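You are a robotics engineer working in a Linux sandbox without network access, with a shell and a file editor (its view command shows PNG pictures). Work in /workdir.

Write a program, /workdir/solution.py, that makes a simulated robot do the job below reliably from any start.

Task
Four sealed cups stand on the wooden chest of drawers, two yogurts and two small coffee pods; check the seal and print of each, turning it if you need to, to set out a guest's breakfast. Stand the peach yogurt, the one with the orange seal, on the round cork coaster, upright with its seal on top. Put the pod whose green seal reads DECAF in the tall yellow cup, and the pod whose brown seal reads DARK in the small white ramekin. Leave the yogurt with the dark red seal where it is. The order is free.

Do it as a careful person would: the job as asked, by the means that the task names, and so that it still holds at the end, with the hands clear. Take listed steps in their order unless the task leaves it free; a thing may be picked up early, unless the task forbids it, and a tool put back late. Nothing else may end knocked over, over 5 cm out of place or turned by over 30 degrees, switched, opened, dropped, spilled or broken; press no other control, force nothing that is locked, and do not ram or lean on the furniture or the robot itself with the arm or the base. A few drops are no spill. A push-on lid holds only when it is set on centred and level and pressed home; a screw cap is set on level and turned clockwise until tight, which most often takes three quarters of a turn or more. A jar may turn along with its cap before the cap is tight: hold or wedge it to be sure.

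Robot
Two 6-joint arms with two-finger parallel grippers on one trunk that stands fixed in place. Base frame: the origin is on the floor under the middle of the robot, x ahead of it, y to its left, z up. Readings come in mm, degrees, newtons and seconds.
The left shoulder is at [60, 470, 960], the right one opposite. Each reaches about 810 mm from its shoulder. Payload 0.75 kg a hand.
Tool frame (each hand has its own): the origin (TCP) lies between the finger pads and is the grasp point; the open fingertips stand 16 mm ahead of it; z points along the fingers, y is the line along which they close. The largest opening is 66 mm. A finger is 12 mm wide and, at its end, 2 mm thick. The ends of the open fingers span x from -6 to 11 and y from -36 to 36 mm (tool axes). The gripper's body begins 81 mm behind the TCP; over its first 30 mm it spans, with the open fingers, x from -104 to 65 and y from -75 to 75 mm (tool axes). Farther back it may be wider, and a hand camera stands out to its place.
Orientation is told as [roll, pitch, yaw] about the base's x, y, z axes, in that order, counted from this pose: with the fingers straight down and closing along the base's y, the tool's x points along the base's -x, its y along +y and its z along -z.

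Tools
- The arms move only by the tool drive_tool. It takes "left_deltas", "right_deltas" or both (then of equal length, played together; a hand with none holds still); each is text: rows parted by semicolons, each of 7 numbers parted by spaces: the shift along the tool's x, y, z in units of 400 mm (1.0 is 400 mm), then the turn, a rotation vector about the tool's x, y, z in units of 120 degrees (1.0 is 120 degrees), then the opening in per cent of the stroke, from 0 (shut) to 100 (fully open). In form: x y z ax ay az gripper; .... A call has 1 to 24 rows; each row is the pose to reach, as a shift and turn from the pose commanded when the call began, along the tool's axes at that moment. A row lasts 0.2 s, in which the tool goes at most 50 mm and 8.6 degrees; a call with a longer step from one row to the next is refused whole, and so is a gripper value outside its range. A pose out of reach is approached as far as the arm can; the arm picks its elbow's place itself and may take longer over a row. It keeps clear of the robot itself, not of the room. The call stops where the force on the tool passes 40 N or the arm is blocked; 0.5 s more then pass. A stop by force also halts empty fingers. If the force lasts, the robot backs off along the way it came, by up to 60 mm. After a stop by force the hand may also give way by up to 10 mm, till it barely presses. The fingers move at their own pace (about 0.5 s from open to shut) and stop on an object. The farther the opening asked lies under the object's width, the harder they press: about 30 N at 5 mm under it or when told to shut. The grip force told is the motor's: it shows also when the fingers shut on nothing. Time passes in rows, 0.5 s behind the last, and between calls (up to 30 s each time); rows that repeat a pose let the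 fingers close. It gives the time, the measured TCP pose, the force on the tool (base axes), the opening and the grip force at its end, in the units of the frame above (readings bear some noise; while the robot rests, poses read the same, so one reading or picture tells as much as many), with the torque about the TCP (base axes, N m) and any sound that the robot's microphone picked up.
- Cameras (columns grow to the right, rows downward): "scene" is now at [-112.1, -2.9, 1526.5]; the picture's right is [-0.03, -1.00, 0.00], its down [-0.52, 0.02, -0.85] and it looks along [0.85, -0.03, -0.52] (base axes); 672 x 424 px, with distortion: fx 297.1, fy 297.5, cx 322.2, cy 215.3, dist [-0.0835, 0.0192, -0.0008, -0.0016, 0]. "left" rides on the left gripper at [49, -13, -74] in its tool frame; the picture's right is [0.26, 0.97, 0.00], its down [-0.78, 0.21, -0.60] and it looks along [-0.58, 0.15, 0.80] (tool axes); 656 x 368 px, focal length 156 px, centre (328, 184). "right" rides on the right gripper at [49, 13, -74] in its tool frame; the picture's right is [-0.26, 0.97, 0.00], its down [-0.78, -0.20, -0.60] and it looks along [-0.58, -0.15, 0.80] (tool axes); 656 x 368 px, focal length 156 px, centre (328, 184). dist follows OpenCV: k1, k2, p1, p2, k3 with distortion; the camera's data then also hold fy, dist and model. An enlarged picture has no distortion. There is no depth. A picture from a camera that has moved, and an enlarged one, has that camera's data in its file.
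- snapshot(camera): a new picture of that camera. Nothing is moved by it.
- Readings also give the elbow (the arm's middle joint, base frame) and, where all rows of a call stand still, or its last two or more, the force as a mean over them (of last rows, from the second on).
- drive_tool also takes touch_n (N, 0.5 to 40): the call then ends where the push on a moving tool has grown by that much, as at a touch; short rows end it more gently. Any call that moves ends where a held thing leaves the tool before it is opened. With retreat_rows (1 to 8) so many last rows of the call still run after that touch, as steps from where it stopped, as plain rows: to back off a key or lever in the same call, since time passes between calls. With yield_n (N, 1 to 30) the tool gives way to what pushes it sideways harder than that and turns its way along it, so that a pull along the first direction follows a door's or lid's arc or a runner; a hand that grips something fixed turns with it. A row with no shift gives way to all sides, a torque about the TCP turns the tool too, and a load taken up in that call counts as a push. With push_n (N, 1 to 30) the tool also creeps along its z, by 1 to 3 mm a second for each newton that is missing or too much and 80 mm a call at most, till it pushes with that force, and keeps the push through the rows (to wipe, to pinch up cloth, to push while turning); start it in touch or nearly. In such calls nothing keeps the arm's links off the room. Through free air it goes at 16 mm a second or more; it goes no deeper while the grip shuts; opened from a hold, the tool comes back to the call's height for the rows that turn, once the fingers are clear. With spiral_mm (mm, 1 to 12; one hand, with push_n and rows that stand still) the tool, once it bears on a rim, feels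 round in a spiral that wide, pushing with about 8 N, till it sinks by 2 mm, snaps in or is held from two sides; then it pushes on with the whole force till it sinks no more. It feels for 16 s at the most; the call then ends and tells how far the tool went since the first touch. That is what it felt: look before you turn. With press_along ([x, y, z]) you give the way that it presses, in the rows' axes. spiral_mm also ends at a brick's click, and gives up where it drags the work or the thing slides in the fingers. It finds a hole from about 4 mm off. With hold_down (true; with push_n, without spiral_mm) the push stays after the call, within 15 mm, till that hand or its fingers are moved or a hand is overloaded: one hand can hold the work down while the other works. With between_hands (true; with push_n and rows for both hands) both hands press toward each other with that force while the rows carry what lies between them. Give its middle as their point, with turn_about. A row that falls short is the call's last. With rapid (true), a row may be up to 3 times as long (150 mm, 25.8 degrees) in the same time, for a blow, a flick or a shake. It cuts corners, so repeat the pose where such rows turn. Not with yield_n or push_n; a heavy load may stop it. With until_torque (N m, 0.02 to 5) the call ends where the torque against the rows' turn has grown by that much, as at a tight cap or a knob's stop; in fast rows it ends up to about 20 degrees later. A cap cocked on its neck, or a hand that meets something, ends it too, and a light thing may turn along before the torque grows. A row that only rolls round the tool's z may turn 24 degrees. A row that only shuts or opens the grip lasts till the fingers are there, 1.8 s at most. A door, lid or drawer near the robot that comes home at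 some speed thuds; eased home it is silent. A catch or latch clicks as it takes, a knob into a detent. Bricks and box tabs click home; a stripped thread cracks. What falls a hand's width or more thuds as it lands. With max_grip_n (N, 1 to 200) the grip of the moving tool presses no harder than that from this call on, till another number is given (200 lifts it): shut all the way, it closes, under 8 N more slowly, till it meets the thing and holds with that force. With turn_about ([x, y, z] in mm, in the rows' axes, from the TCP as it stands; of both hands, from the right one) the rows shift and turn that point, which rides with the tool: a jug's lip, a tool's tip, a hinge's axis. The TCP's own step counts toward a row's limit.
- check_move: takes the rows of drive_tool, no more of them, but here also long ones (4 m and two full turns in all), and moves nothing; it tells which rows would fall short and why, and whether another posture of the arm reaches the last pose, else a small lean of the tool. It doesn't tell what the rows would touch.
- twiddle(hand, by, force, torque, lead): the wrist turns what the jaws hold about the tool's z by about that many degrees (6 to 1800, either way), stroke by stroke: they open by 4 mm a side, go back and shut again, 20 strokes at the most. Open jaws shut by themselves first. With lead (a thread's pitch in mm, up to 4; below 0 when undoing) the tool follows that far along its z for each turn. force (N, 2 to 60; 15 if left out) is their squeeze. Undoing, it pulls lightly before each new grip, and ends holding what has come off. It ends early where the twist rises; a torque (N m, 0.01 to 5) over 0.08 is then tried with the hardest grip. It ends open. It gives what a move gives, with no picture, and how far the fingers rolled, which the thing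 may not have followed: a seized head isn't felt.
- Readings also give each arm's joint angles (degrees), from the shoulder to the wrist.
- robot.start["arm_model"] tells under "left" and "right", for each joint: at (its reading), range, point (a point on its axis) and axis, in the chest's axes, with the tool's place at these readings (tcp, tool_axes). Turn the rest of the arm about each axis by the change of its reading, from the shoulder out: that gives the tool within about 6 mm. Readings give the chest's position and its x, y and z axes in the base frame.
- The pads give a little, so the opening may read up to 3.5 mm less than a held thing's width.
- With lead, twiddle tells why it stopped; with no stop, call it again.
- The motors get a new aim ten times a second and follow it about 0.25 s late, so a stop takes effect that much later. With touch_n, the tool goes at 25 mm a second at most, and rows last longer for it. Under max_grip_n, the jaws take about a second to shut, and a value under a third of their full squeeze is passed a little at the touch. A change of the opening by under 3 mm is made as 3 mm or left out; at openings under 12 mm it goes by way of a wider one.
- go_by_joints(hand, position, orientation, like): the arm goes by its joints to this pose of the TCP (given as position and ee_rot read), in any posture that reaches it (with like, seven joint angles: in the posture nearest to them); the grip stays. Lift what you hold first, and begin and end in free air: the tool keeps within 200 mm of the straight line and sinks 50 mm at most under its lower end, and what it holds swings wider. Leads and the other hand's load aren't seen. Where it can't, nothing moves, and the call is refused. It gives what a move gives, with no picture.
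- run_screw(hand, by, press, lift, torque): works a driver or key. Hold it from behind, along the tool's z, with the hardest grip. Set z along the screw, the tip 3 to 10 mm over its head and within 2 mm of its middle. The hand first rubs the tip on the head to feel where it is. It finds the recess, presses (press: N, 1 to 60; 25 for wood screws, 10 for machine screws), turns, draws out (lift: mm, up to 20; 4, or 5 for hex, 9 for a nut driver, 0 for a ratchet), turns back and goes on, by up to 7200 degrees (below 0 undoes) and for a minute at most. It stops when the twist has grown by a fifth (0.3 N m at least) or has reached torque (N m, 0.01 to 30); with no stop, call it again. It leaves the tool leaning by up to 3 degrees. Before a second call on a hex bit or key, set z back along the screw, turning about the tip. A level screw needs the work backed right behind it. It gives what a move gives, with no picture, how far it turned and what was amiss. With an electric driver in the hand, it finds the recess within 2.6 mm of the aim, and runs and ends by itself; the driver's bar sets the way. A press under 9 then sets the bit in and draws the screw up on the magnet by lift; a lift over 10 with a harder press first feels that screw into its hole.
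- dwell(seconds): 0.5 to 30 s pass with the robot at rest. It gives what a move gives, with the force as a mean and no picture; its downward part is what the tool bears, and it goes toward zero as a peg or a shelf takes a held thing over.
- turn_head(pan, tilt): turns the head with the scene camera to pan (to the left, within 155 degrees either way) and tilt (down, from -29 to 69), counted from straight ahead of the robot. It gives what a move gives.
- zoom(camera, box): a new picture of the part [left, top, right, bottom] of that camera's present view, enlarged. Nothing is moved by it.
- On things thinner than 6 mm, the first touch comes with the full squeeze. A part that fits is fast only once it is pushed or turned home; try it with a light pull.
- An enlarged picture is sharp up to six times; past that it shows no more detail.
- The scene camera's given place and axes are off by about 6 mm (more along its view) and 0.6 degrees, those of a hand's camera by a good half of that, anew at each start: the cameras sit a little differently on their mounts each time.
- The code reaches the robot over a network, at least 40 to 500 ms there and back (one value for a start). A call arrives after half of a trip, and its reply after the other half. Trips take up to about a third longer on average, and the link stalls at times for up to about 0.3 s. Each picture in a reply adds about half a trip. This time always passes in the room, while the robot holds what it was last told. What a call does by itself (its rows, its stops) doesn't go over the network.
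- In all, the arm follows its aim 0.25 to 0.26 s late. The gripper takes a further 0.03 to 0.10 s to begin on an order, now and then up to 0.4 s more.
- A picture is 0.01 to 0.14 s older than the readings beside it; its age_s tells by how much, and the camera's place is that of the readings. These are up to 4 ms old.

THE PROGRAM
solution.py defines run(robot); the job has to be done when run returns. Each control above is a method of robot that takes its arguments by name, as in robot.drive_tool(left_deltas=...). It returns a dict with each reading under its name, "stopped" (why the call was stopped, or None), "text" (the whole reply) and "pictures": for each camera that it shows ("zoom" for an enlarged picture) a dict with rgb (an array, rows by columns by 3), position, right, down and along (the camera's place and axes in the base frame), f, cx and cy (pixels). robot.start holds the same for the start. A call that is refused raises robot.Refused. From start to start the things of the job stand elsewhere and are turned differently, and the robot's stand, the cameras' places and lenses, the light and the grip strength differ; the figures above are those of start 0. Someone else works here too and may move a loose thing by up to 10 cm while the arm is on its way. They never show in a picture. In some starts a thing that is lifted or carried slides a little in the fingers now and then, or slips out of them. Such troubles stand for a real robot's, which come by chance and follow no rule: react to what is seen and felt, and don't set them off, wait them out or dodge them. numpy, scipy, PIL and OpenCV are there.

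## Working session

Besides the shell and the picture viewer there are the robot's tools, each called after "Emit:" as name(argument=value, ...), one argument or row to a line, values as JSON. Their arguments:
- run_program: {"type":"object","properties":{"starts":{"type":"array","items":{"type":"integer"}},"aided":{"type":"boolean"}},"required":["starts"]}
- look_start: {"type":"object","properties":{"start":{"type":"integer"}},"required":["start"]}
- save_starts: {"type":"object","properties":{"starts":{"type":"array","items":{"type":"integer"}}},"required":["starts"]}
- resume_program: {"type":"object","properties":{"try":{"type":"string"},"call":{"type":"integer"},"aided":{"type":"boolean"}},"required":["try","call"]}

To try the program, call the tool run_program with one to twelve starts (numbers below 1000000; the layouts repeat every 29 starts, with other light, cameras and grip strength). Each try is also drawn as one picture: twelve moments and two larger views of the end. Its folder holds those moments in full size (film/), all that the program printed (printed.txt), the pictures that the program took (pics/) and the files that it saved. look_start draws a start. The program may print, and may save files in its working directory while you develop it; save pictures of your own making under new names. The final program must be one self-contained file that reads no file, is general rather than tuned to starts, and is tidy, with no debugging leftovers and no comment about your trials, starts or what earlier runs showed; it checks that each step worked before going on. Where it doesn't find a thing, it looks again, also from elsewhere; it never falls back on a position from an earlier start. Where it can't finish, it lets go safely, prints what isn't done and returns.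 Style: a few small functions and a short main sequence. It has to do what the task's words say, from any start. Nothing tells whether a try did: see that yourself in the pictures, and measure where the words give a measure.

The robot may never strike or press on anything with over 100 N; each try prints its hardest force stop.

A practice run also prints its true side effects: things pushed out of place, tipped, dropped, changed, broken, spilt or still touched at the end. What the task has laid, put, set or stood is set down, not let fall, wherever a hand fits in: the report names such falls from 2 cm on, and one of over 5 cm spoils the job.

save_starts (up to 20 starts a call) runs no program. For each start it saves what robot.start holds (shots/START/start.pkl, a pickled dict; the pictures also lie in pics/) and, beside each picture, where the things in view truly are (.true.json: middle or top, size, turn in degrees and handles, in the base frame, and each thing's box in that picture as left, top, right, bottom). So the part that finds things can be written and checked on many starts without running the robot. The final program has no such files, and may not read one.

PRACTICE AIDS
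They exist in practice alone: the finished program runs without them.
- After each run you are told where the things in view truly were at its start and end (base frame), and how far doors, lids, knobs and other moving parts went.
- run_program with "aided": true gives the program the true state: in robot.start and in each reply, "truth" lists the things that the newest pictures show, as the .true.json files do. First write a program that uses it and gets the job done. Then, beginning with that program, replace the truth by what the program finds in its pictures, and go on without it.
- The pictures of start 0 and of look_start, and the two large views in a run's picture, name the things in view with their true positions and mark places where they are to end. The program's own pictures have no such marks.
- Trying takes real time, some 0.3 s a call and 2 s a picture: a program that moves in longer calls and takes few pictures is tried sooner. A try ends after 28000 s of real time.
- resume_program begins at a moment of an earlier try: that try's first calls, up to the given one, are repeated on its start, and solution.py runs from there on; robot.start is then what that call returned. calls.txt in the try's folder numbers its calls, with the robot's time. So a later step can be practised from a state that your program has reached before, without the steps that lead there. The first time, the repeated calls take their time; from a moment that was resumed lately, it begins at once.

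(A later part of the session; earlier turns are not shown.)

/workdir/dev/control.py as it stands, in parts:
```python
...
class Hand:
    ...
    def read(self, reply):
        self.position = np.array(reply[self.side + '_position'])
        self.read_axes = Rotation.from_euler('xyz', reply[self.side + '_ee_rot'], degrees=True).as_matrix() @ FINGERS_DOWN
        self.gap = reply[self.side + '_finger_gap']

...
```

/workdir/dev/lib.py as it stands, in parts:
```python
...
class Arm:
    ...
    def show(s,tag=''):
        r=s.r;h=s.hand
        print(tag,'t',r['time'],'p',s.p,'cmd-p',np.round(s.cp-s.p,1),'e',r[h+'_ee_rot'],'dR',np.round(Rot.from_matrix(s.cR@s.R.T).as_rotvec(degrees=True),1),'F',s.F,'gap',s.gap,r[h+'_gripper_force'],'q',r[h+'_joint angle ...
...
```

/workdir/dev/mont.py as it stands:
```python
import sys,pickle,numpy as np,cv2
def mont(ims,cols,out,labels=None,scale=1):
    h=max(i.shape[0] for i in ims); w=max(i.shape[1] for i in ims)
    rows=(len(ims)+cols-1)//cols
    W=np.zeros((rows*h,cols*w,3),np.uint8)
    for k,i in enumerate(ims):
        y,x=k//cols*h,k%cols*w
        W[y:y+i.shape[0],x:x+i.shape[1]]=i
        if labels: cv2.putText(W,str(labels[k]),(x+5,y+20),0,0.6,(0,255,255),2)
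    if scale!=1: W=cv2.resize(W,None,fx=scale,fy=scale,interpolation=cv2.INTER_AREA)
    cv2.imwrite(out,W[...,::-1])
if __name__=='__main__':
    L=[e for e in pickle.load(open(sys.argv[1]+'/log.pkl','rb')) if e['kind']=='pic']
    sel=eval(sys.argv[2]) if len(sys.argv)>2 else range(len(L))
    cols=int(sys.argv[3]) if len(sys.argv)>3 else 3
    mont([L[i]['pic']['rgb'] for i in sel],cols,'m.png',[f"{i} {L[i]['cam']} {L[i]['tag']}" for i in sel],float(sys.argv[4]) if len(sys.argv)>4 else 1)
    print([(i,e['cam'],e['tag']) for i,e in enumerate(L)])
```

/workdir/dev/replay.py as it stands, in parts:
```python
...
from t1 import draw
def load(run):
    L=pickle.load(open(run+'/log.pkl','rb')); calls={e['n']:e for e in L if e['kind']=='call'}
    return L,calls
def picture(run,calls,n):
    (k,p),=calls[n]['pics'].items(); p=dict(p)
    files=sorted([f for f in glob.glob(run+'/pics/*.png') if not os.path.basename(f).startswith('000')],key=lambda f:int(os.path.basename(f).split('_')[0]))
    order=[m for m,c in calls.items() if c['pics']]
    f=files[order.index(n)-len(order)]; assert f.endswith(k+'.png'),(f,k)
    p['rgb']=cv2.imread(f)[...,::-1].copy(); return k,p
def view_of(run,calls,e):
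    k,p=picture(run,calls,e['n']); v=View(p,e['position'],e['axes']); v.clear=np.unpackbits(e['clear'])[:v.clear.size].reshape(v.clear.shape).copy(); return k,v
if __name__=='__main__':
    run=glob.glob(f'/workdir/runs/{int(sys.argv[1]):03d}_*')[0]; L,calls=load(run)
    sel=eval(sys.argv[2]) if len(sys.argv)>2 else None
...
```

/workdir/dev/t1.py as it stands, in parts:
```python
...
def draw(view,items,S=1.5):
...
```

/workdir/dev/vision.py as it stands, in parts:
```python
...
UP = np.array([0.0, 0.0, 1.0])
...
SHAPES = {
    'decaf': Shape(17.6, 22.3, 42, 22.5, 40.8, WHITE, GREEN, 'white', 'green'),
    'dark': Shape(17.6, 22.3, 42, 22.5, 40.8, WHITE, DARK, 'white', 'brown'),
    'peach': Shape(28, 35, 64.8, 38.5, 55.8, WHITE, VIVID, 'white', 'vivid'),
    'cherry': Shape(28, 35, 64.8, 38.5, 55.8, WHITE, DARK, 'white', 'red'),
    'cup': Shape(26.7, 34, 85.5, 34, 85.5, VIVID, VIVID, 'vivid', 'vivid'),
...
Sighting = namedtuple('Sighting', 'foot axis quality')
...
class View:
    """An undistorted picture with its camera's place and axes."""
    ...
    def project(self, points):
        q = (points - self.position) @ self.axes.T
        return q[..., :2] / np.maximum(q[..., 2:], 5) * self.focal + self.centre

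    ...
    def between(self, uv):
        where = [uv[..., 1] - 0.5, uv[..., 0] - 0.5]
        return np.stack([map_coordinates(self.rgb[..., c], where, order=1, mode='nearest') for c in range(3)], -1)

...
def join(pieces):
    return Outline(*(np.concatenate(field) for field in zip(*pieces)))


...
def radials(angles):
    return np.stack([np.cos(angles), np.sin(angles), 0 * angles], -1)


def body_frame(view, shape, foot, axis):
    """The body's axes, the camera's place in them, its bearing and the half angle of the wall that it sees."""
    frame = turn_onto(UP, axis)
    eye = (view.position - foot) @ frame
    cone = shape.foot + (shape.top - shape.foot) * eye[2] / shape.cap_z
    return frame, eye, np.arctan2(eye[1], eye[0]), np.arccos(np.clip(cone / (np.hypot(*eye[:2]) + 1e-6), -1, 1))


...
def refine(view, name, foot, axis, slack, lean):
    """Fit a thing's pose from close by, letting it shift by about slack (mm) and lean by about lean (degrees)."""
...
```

```bash
cd /workdir && grep -v glide runs/007_start18/out.txt | cut -c1-230
```

```text
#9 SURVEY {'dark': (341.0, -218.0, 0.91), 'cherry': (501.0, -213.0, 0.78), 'cup': (510.0, -65.0, 0.89), 'ramekin': (369.0, -132.0, 0.93), 'decaf': (341.0, 177.0, 0.97), 'peach': (360.0, -31.0, 0.62), 'coaster': (370.0, 69.0, 0.71)
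#9 PLAN decaf left 11.2 [array([  0., -62., -46.]), array([  0., -62., -50.])]
#12 mount [ 48.1 -12.8 -74.1] 0.98
#12 decaf [341.7 188.8 993. ] 0.64 twist [ 0.2  0.7 -0.3]
#14 decaf [340.5 183.6 992.8] 0.77 twist [ 0.1  0.9 -0.3]
#16 decaf [340.5 182.  994. ] 0.69 twist [ 0.3  0.6 -0.6]
#18 gap 43.2
#19         T decaf [339.0, 186.0, 1038.0] 1
#20 held [47.3  1.1 18. ] [-0.025  0.01   1.   ] 0.27 43.2
#21         T decaf [335.0, 183.0, 1122.0] 2
#22         T decaf [503.0, -55.0, 1120.0] 1
#23         T decaf [504.0, -54.0, 1118.0] 2
#24         T decaf [504.0, -55.0, 1127.0] 2
#25 held [39.8  1.7 22.4] [-0.1    0.021  0.995] 0.76 42.9
#25 cup [510.7 -53.5 993.4] 0.55 twist [ 0.4  0.4 -0.7]
#26         T decaf [511.0, -50.0, 1093.0] 2
#27 held [43.   1.6 22.3] [-0.011 -0.055  0.998] 0.35 42.9
#27 cup [509.4 -54.5 993.7] 0.6 twist [ 0.4  0.3 -0.8]
#28         T decaf [509.0, -52.0, 1071.0] 2
#29         T decaf [512.0, -52.0, 1026.0] 1
#30         T decaf [512.0, -54.0, 1026.0] 1
#37 SURVEY {'dark': (341.0, -218.0, 0.92), 'cherry': (501.0, -212.0, 0.8), 'cup': (509.0, -66.0, 0.86), 'ramekin': (369.0, -132.0, 0.92), 'peach': (360.0, -31.0, 0.62), 'coaster': (370.0, 69.0, 0.71)}
#37 PLAN dark right 13.1 [array([  0., -35.,  42.]), array([ -0., -35.,  48.])]
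#40 mount [ 46.7  12.2 -72.5] 0.92
#40 dark [ 339.9 -209.9 1001.9] 0.88 twist [ 0.2 -0.9 -0.1]
#42 dark [ 340.3 -209.4 1001.6] 0.9 twist [ 0.  -0.7 -0. ]
#44 dark [ 340.6 -208.4 1001.2] 0.89 twist [-0.1 -0.8  0.1]
#48 gap 43.2
#49 drive_tool STOPPED stopped in row 5 (right hand): the held thing left the tool; the commanded pose is now the measured one ['stopped in row 5 (right hand): the held thing left the tool; the commanded pose is now the measured o
#49 TROUBLE the right arm was stopped: stopped in row 5 (right hand): the held thing left the tool; the commanded pose is now the measured one
#58 SURVEY {'dark': (341.0, -218.0, 0.94), 'cherry': (501.0, -213.0, 0.79), 'cup': (509.0, -66.0, 0.87), 'ramekin': (369.0, -132.0, 0.92), 'peach': (360.0, -31.0, 0.62), 'coaster': (371.0, 69.0, 0.71)}
#58 PLAN dark right 13.1 [array([  0., -35.,  42.]), array([  0., -35.,  48.])]
#61 dark [ 340.5 -209.6 1001.6] 0.75 twist [ 0.3 -0.9 -0.2]
#63 dark [ 340.2 -208.9 1001.8] 0.89 twist [ 0.1 -0.8 -0.1]
#65 dark [ 340.5 -208.3 1000.5] 0.88 twist [-0.  -0.8  0. ]
#69 gap 42.9
#70         T dark [342.0, -204.0, 1041.0] 0
#71 held [24.8  0.1 42.5] [0.006 0.004 1.   ] 0.75 42.9
#72         T dark [343.0, -204.0, 1078.0] 1
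#73 drive_tool STOPPED stopped in row 5 (right hand): the held thing left the tool; the commanded pose is now the measured one ['stopped in row 5 (right hand): the held thing left the tool; the commanded pose is now the measured o
#73         T dark [342.0, -260.0, 1021.0] 180
#73 TROUBLE the right arm was stopped: stopped in row 5 (right hand): the held thing left the tool; the commanded pose is now the measured one
#81 SURVEY {'cherry': (501.0, -213.0, 0.78), 'cup': (509.0, -66.0, 0.87), 'ramekin': (369.0, -132.0, 0.94), 'peach': (360.0, -31.0, 0.62), 'coaster': (371.0, 69.0, 0.73)}
#81 TROUBLE not found
#85 SURVEY {'cherry': (501.0, -213.0, 0.8), 'cup': (509.0, -66.0, 0.87), 'ramekin': (369.0, -132.0, 0.94), 'peach': (360.0, -31.0, 0.62), 'coaster': (370.0, 69.0, 0.71)}
#85 PLAN peach left 4.0 [array([  0., -55., -59.]), array([  0., -55., -52.])]
#88 peach [390.  -59.3 984.1] 0.51 twist [ 0.9 -2.8 -1.6]
#89         T peach [369.0, -22.0, 1033.0] 0
#91         T peach [371.0, -21.0, 1033.0] 0
#92 TROUBLE the peach is not seen from the left hand
#101 SURVEY {'cherry': (501.0, -213.0, 0.8), 'cup': (509.0, -66.0, 0.87), 'ramekin': (369.0, -132.0, 0.95), 'peach': (371.0, -33.0, 0.62), 'coaster': (370.0, 69.0, 0.73)}
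#101 PLAN peach left 4.0 [array([  0., -55., -58.]), array([  0., -55., -52.])]
#104 peach [372.4 -24.7 996.4] 0.85 twist [ 0.9 -2.6 -1.6]
#108 peach [372.2 -26.2 996. ] 0.68 twist [ 0.9 -3.  -1.6]
#110 peach [375.5 -33.9 991. ] 0.55 twist [ 1.  -2.7 -1.7]
#112         T peach [368.0, -25.0, 1033.0] 0
#112 gap 57.1
#113         T peach [370.0, -27.0, 1043.0] 1
#115         T peach [370.0, -25.0, 1045.0] 1
#116         T peach [366.0, 76.0, 1057.0] 0
#117         T peach [368.0, 76.0, 1049.0] 1
#118 coaster [375.3  67.4 991. ] Sighting(foot=array([ 358.60781637,   40.2591317 , 1000.30317168]), axis=array([-5.44983565e-07,  4.00596806e-07,  1.00000000e+00]), quality=np.float64(0.2916666666666667))
#119         T peach [370.0, 74.0, 1039.0] 1
#119         T cork [374.0, 78.0, 1003.0] 1
#120         T peach [366.0, 77.0, 1039.0] 1
#120         T cork [370.0, 81.0, 1003.0] 1
#128 SURVEY {'cherry': (501.0, -213.0, 0.8), 'cup': (509.0, -66.0, 0.88), 'ramekin': (369.0, -132.0, 0.95), 'peach': (370.0, 66.0, 0.98)}
```

```bash
cd /workdir && python3 - <<'E'
s=open('dev/replay.py').read()
s=s.replace("""run=glob.glob(f'/workdir/runs/{int(sys.argv[1]):03d}_*')[0]""","""run=rundir(sys.argv[1])""")
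s=s.replace("def load(run):","""def rundir(a):
    a=a.split(':'); return glob.glob(f'/workdir/runs/{int(a[0]):03d}_start'+(a[1] if len(a)>1 else '*'))[0]
def load(run):""")
open('dev/replay.py','w').write(s)
E
grep -v glide runs/007_start4/out.txt | cut -c1-250 | head -24;  grep -v glide runs/007_start1/out.txt | cut -c1-250 | grep -v ' T ' | head -60; python3 dev/replay.py 7:18 "[12,14,16,20,25,27,32,44,50,65,71,74,88,92,104,108,110,118,122]" 5
```

```text
#8 SURVEY {'dark': (361.0, -174.0, 0.67), 'cherry': (514.0, -114.0, 0.84), 'peach': (371.0, 70.0, 0.83), 'cup': (615.0, 32.0, 0.9), 'ramekin': (381.0, -32.0, 0.94), 'coaster': (384.0, 171.0, 0.6), 'decaf': (366.0, 309.0, 0.93)}
#8 PLAN decaf left 11.3 [array([ -0., -65., -28.]), array([ -0., -65., -38.])]
#11 mount [ 45.7  -9.7 -72.3] 1.0
#11 decaf [ 349.1  325.9 1001.1] 0.71 twist [-2.7  3.7  6. ]
#13 TROUBLE the decaf is not seen from the left hand
#20 SURVEY {'dark': (361.0, -174.0, 0.69), 'cherry': (514.0, -114.0, 0.84), 'peach': (371.0, 70.0, 0.81), 'cup': (615.0, 32.0, 0.9), 'ramekin': (381.0, -32.0, 0.93), 'coaster': (384.0, 170.0, 0.62), 'decaf': (366.0, 309.0, 0.92)}
#20 PLAN decaf left 11.3 [array([ -0., -65., -28.]), array([  0., -65., -38.])]
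#23 decaf [ 354.   329.6 1004.1] 0.78 twist [-2.7  4.4  6. ]
#25 TROUBLE the decaf is not seen from the left hand
#34 SURVEY {'dark': (361.0, -174.0, 0.7), 'cherry': (514.0, -114.0, 0.84), 'peach': (371.0, 70.0, 0.84), 'cup': (615.0, 32.0, 0.89), 'ramekin': (381.0, -32.0, 0.94), 'coaster': (384.0, 171.0, 0.62), 'decaf': (366.0, 309.0, 0.93)}
#34 PLAN decaf left 11.3 [array([  0., -65., -28.]), array([  0., -65., -38.])]
#37 decaf [ 355.1  329.9 1005. ] 0.72 twist [-2.9  3.8  6.3]
#39 TROUBLE the decaf is not seen from the left hand
#48 SURVEY {'dark': (361.0, -174.0, 0.71), 'cherry': (515.0, -114.0, 0.84), 'peach': (371.0, 70.0, 0.81), 'cup': (615.0, 32.0, 0.9), 'ramekin': (381.0, -32.0, 0.95), 'coaster': (384.0, 171.0, 0.6), 'decaf': (366.0, 309.0, 0.93)}
#48 PLAN dark right 12.9 [array([  0., -35.,  44.]), array([ -0., -35.,  54.])]
#51 mount [ 45.9  13.7 -75. ] 0.97
#51 dark [ 348.7 -163.7 1002.1] 0.96 twist [-1.8 -0.6  1.2]
#53 dark [ 349.6 -162.7 1002.1] 0.9 twist [-1.8 -0.2  1.2]
#55 dark [ 349.6 -161.9 1001.2] 0.89 twist [-1.8 -0.2  1.3]
#59 gap 43.0
#60         T dark [351.0, -161.0, 1040.0] 0
#61 held [30.1  0.8 43.1] [0.002 0.001 1.   ] 0.84 43.0
#62         T dark [351.0, -162.0, 1069.0] 0
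#63         T dark [376.0, -38.0, 1075.0] 1
#9 SURVEY {'dark': (358.0, -130.0, 0.83), 'cherry': (514.0, -61.0, 0.88), 'peach': (372.0, 123.0, 0.86), 'cup': (523.0, 77.0, 0.84), 'ramekin': (381.0, 21.0, 0.95), 'decaf': (355.0, 413.0, 0.8)}
#9 PLAN decaf left 13.3 [array([  0., -38., -11.]), array([ -0., -38., -40.])]
#12 mount [ 51.1 -14.2 -73.6] 1.0
#12 decaf [340.7 417.1 999.4] 0.98 twist [-2.7 -1.3  2.1]
#14 decaf [340.  416.4 999.4] 0.96 twist [-2.7 -1.2  2.1]
#16 decaf [339.9 415.3 998.8] 0.91 twist [-2.6 -1.1  2.1]
#18 gap 43.5
#20 held [26.9 -0.3 40.4] [-0.006  0.004  1.   ] 0.79 43.5
#25 held [26.9 -0.4 41. ] [ 0.009 -0.004  1.   ] 0.6 43.5
#25 cup [508.9  89.7 998.7] 0.89 twist [-2.7 -0.9  2.1]
#28 held [28.8 -0.7 38.6] [ 0.025 -0.013  1.   ] 0.64 43.5
#28 cup [509.7  89.9 997.7] 0.82 twist [-2.9 -0.3  2.3]
#39 SURVEY {'dark': (358.0, -130.0, 0.83), 'cherry': (514.0, -61.0, 0.89), 'peach': (372.0, 123.0, 0.88), 'cup': (524.0, 78.0, 0.88), 'ramekin': (381.0, 21.0, 0.97)}
#39 PLAN dark right 12.7 [array([ -0., -35.,  49.]), array([  0., -35.,  57.])]
#42 mount [ 50.8   8.8 -76.2] 0.97
#42 dark [ 346.  -124.1 1001.3] 0.85 twist [ 1.1 -0.8 -0.7]
#44 dark [ 346.3 -123.1 1000.3] 0.8 twist [ 1.  -0.9 -0.7]
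#46 dark [ 347.1 -121.9  998.9] 0.78 twist [ 1.  -1.2 -0.7]
#49 gap 42.6
#51 held [27.4  0.4 40.9] [-0.009  0.017  1.   ] 0.75 42.6
#54 held [27.3  0.4 41.5] [-0.004  0.014  1.   ] 0.69 42.6
#54 ramekin [371.9  29.1 996.1] 0.83 twist [ 0.8 -1.4 -0.6]
#58 held [27.5  0.3 40.7] [-0.002  0.018  1.   ] 0.77 42.6
#58 ramekin [371.7  28.7 995.4] 0.86 twist [ 0.9 -1.5 -0.6]
#69 SURVEY {'cherry': (514.0, -61.0, 0.88), 'dark': (393.0, 22.0, 0.47), 'peach': (372.0, 123.0, 0.86), 'cup': (524.0, 78.0, 0.88), 'ramekin': (382.0, 22.0, 0.98)}
#69 TROUBLE not found
#73 SURVEY {'cherry': (514.0, -61.0, 0.89), 'dark': (393.0, 22.0, 0.47), 'peach': (372.0, 123.0, 0.88), 'cup': (524.0, 78.0, 0.88), 'ramekin': (382.0, 22.0, 0.99), 'coaster': (382.0, 224.0, 0.46)}
#73 PLAN peach left 5.7 [array([  0., -55., -38.]), array([ -0., -55., -37.])]
#76 peach [380.  129.3 992.7] 0.56 twist [-3.4 -3.2  3.1]
#79 peach [381.2 123.3 998.8] 0.63 twist [-3.5 -2.6  3.1]
#81 TROUBLE the peach is not seen from the left hand
#90 SURVEY {'cherry': (514.0, -61.0, 0.89), 'dark': (393.0, 22.0, 0.48), 'peach': (376.0, 123.0, 0.95), 'cup': (524.0, 78.0, 0.85), 'ramekin': (382.0, 22.0, 0.98)}
#90 TROUBLE not found
#94 SURVEY {'cherry': (514.0, -61.0, 0.88), 'dark': (393.0, 22.0, 0.48), 'peach': (376.0, 123.0, 0.95), 'cup': (524.0, 78.0, 0.86), 'ramekin': (382.0, 22.0, 0.98)}
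```

View /workdir/m.png

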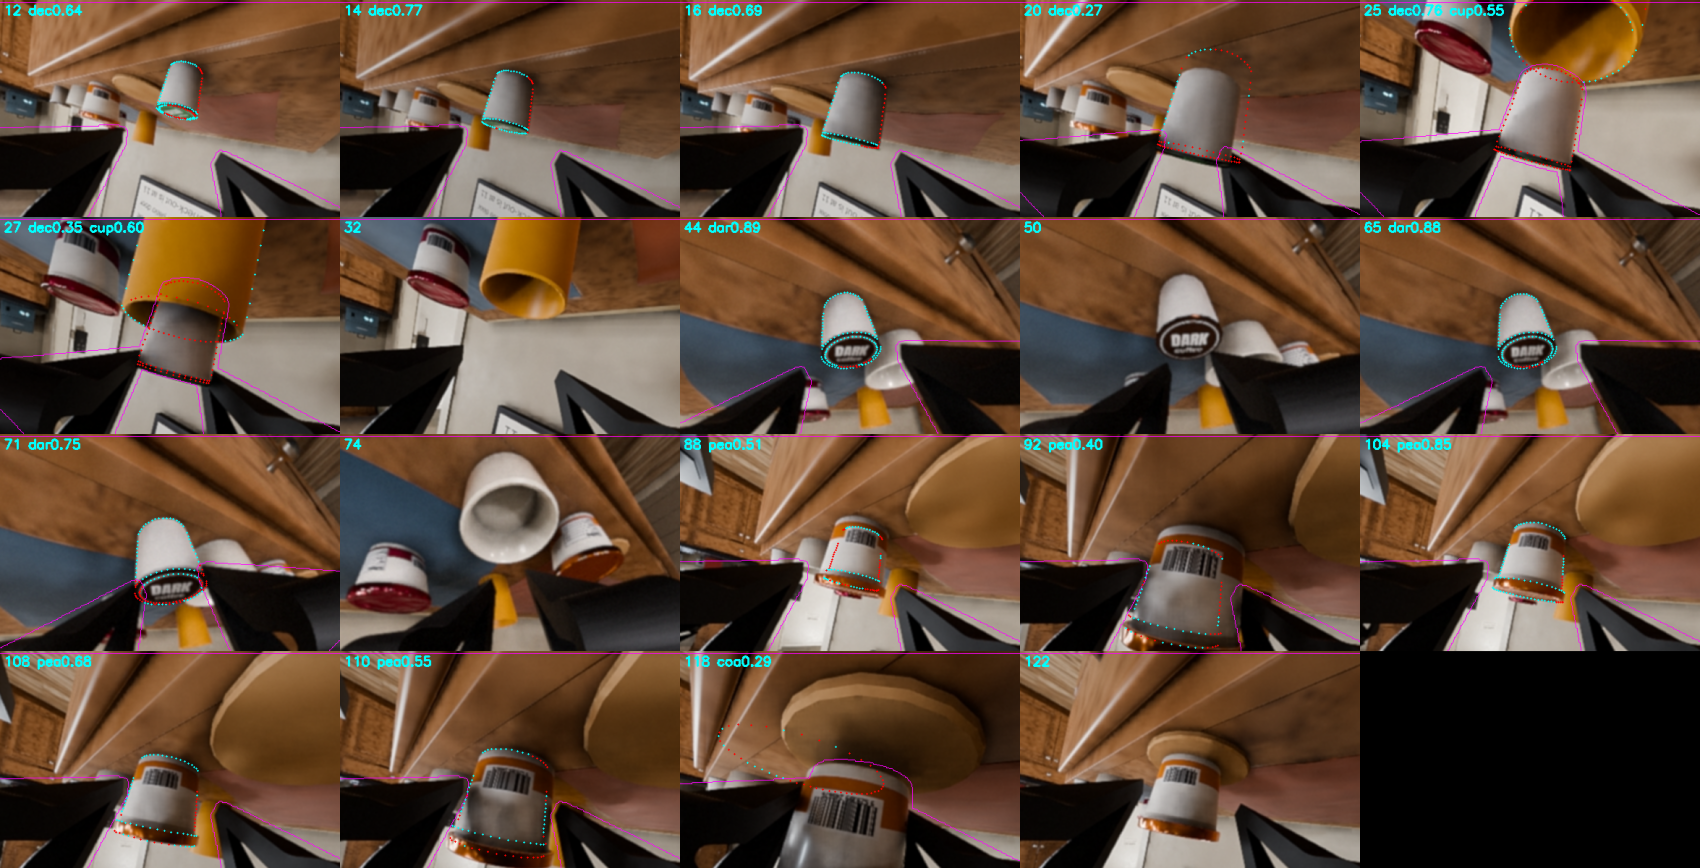

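```bash
cd /workdir && cat > dev/show.py <<'E'
import sys; sys.path.insert(0,'/workdir/dev')
from replay import *
# usage: show.py cols scale run:start:n,n ... [raw]
cols=int(sys.argv[1]); S=float(sys.argv[2]); ims=[];lab=[]; raw='raw' in sys.argv
for a in sys.argv[3:]:
    if a=='raw': continue
    run=rundir(a); L,calls=load(run)
    for n in map(int,a.split(':')[2].split(',')):
        k,p=picture(run,calls,n); es=[e for e in L if e['kind']=='locate' and e['n']==n and (k!='zoom' or e['out'][2]>.4)]
        v=view_of(run,calls,es[-1])[1] if es else View(p)
        im=cv2.resize(p['rgb'],None,fx=S,fy=S,interpolation=cv2.INTER_CUBIC) if raw else draw(v,[(e['name'],Sighting(*e['out'])) for e in es],S)
        ims.append(im[:int(240*S),int(150*S):int(510*S)].copy() if k in('left','right') else cv2.resize(im,(int(360*S),int(360*S*im.shape[0]/im.shape[1])),interpolation=cv2.INTER_AREA)[:int(240*S)]); lab.append(f"{a.split(':')[1]}/{n} "+' '.join(f"{e['name'][:3]}{e['out'][2]:.2f}" for e in es if k!='zoom'))
mont(ims,cols,'/workdir/m.png',lab)
E
python3 dev/show.py 4 1.15 7:2:7,67,79,29 7:1:8,76,79,81 7:4:7,11,13,23 raw
```

```text
(no output)
```

View /workdir/m.png

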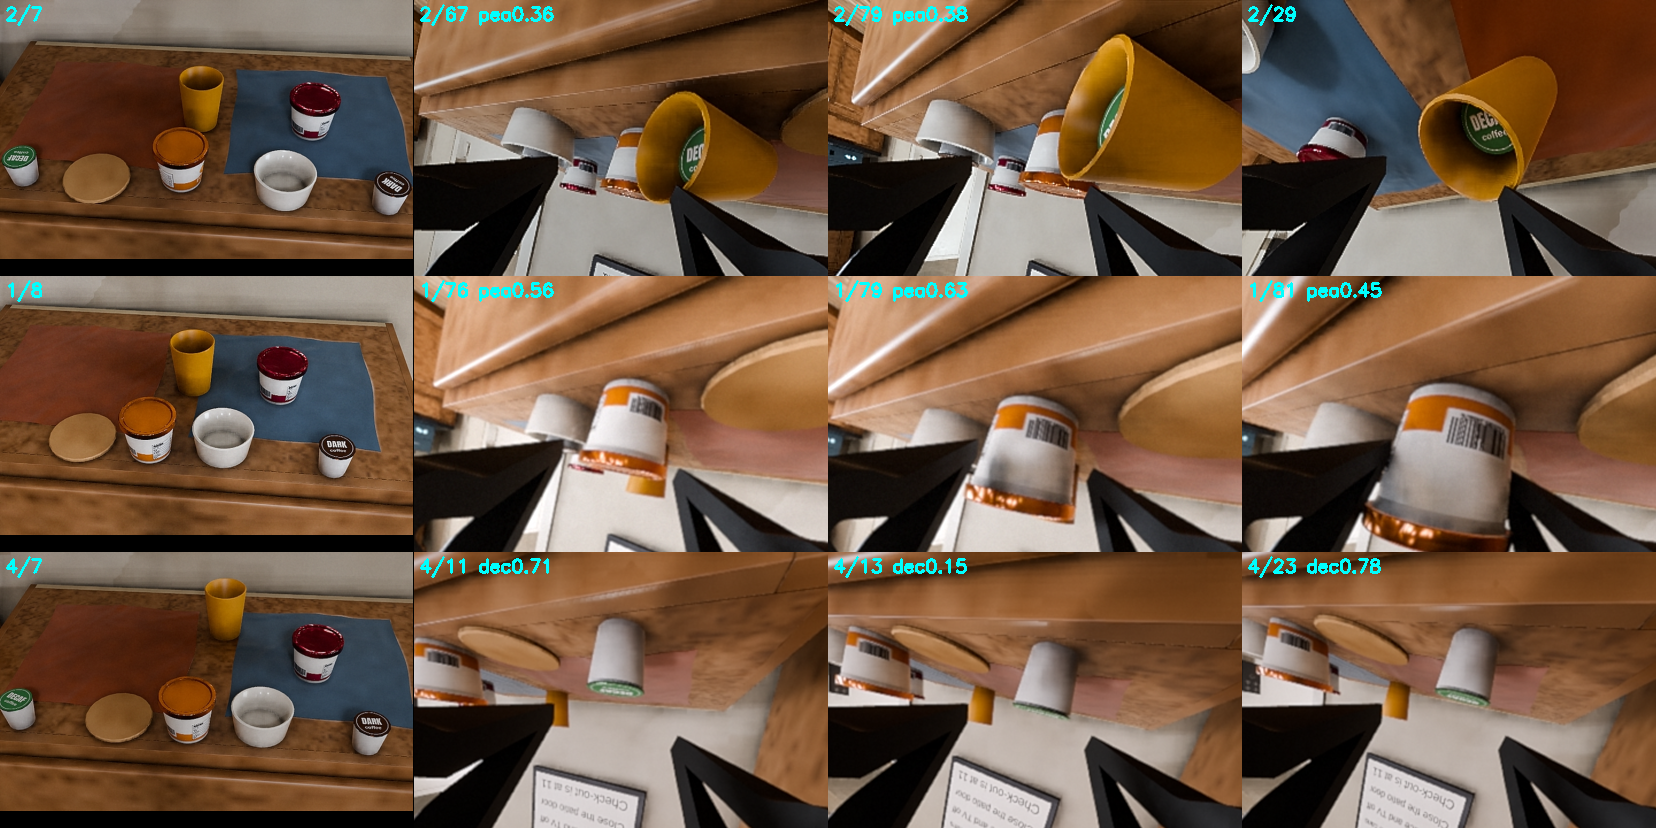

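```bash
cd /workdir && cat > /tmp/ch.py <<'E'
import sys; sys.path.insert(0,'/workdir/dev')
from replay import *
ims=[]
for a,n in(('7:1',8),('7:18',118),('7:4',13),('7:1',79),('7:18',25)):
    run=rundir(a); L,calls=load(run); k,p=picture(run,calls,n)
    im=cv2.GaussianBlur(p['rgb'].astype(np.float32),(0,0),.7)
    im=im[:240,150:510] if k!='zoom' else im[100:340,50:410]
    R,G,B=cv2.split(im); mx,mn=im.max(2),im.min(2)
    ch=[mn/(mx+20)*255,(G-R)/(G+R+20)*600+230,np.clip((G-B)/(abs(R-B)+15),0,1)*600-150]
    ims+= [im.astype(np.uint8)]+[np.repeat(np.clip(c,0,255).astype(np.uint8)[...,None],3,2) for c in ch]
mont(ims,4,'/workdir/m.png')
E
python3 /tmp/ch.py
```

```text
(no output)
```

View /workdir/m.png

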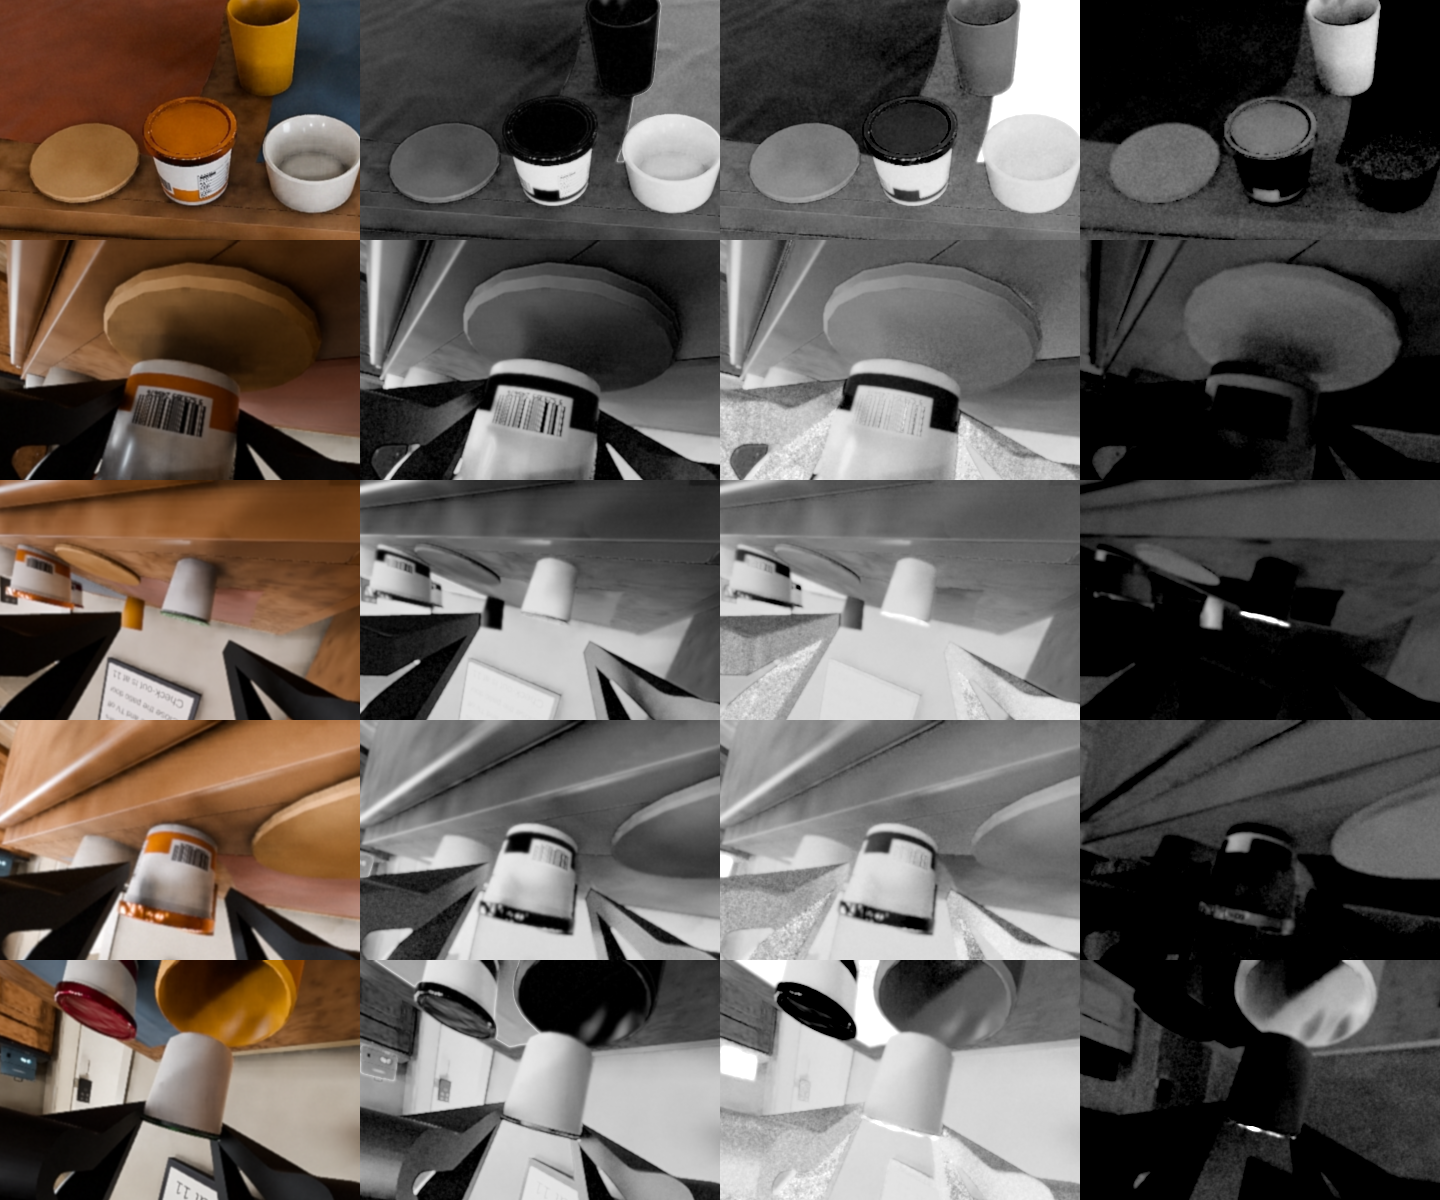

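```bash
cd /workdir && cat > /tmp/unw.py <<'E'
import sys; sys.path.insert(0,'/workdir/dev')
from replay import *
ims=[]
for a,n,name in(('6:0',90,'peach'),('7:18',104,'peach'),('7:4',7,'peach'),('7:2',7,'peach'),('7:4',7,'cherry')):
    run=rundir(a); L,calls=load(run); e=[e for e in L if e['kind']=='locate' and e['n']==n and e['name']==name][0]
    k,v=view_of(run,calls,e); s=Sighting(*e['out']); s=refine(v,name,s.foot,s.axis,[5,5,5],2); sh=SHAPES[name]
    F,eye,b,half=body_frame(v,sh,s.foot,s.axis)
    A,Z=np.meshgrid(np.linspace(-half,half,300)+b,np.arange(66,-6,-.2))
    P=radials(A)*(28+7*Z/55.8)[...,None]+UP*Z[...,None]
    im=v.between(v.project(P@F.T+s.foot)).astype(np.uint8).copy()
    for z in range(0,66,5): cv2.line(im,(0,int((66-z)*5)),(20 if z%10 else 40,int((66-z)*5)),(0,255,255))
    ims.append(im)
mont(ims,5,'/workdir/m.png')
E
python3 /tmp/unw.py
```

```text
(no output)
```

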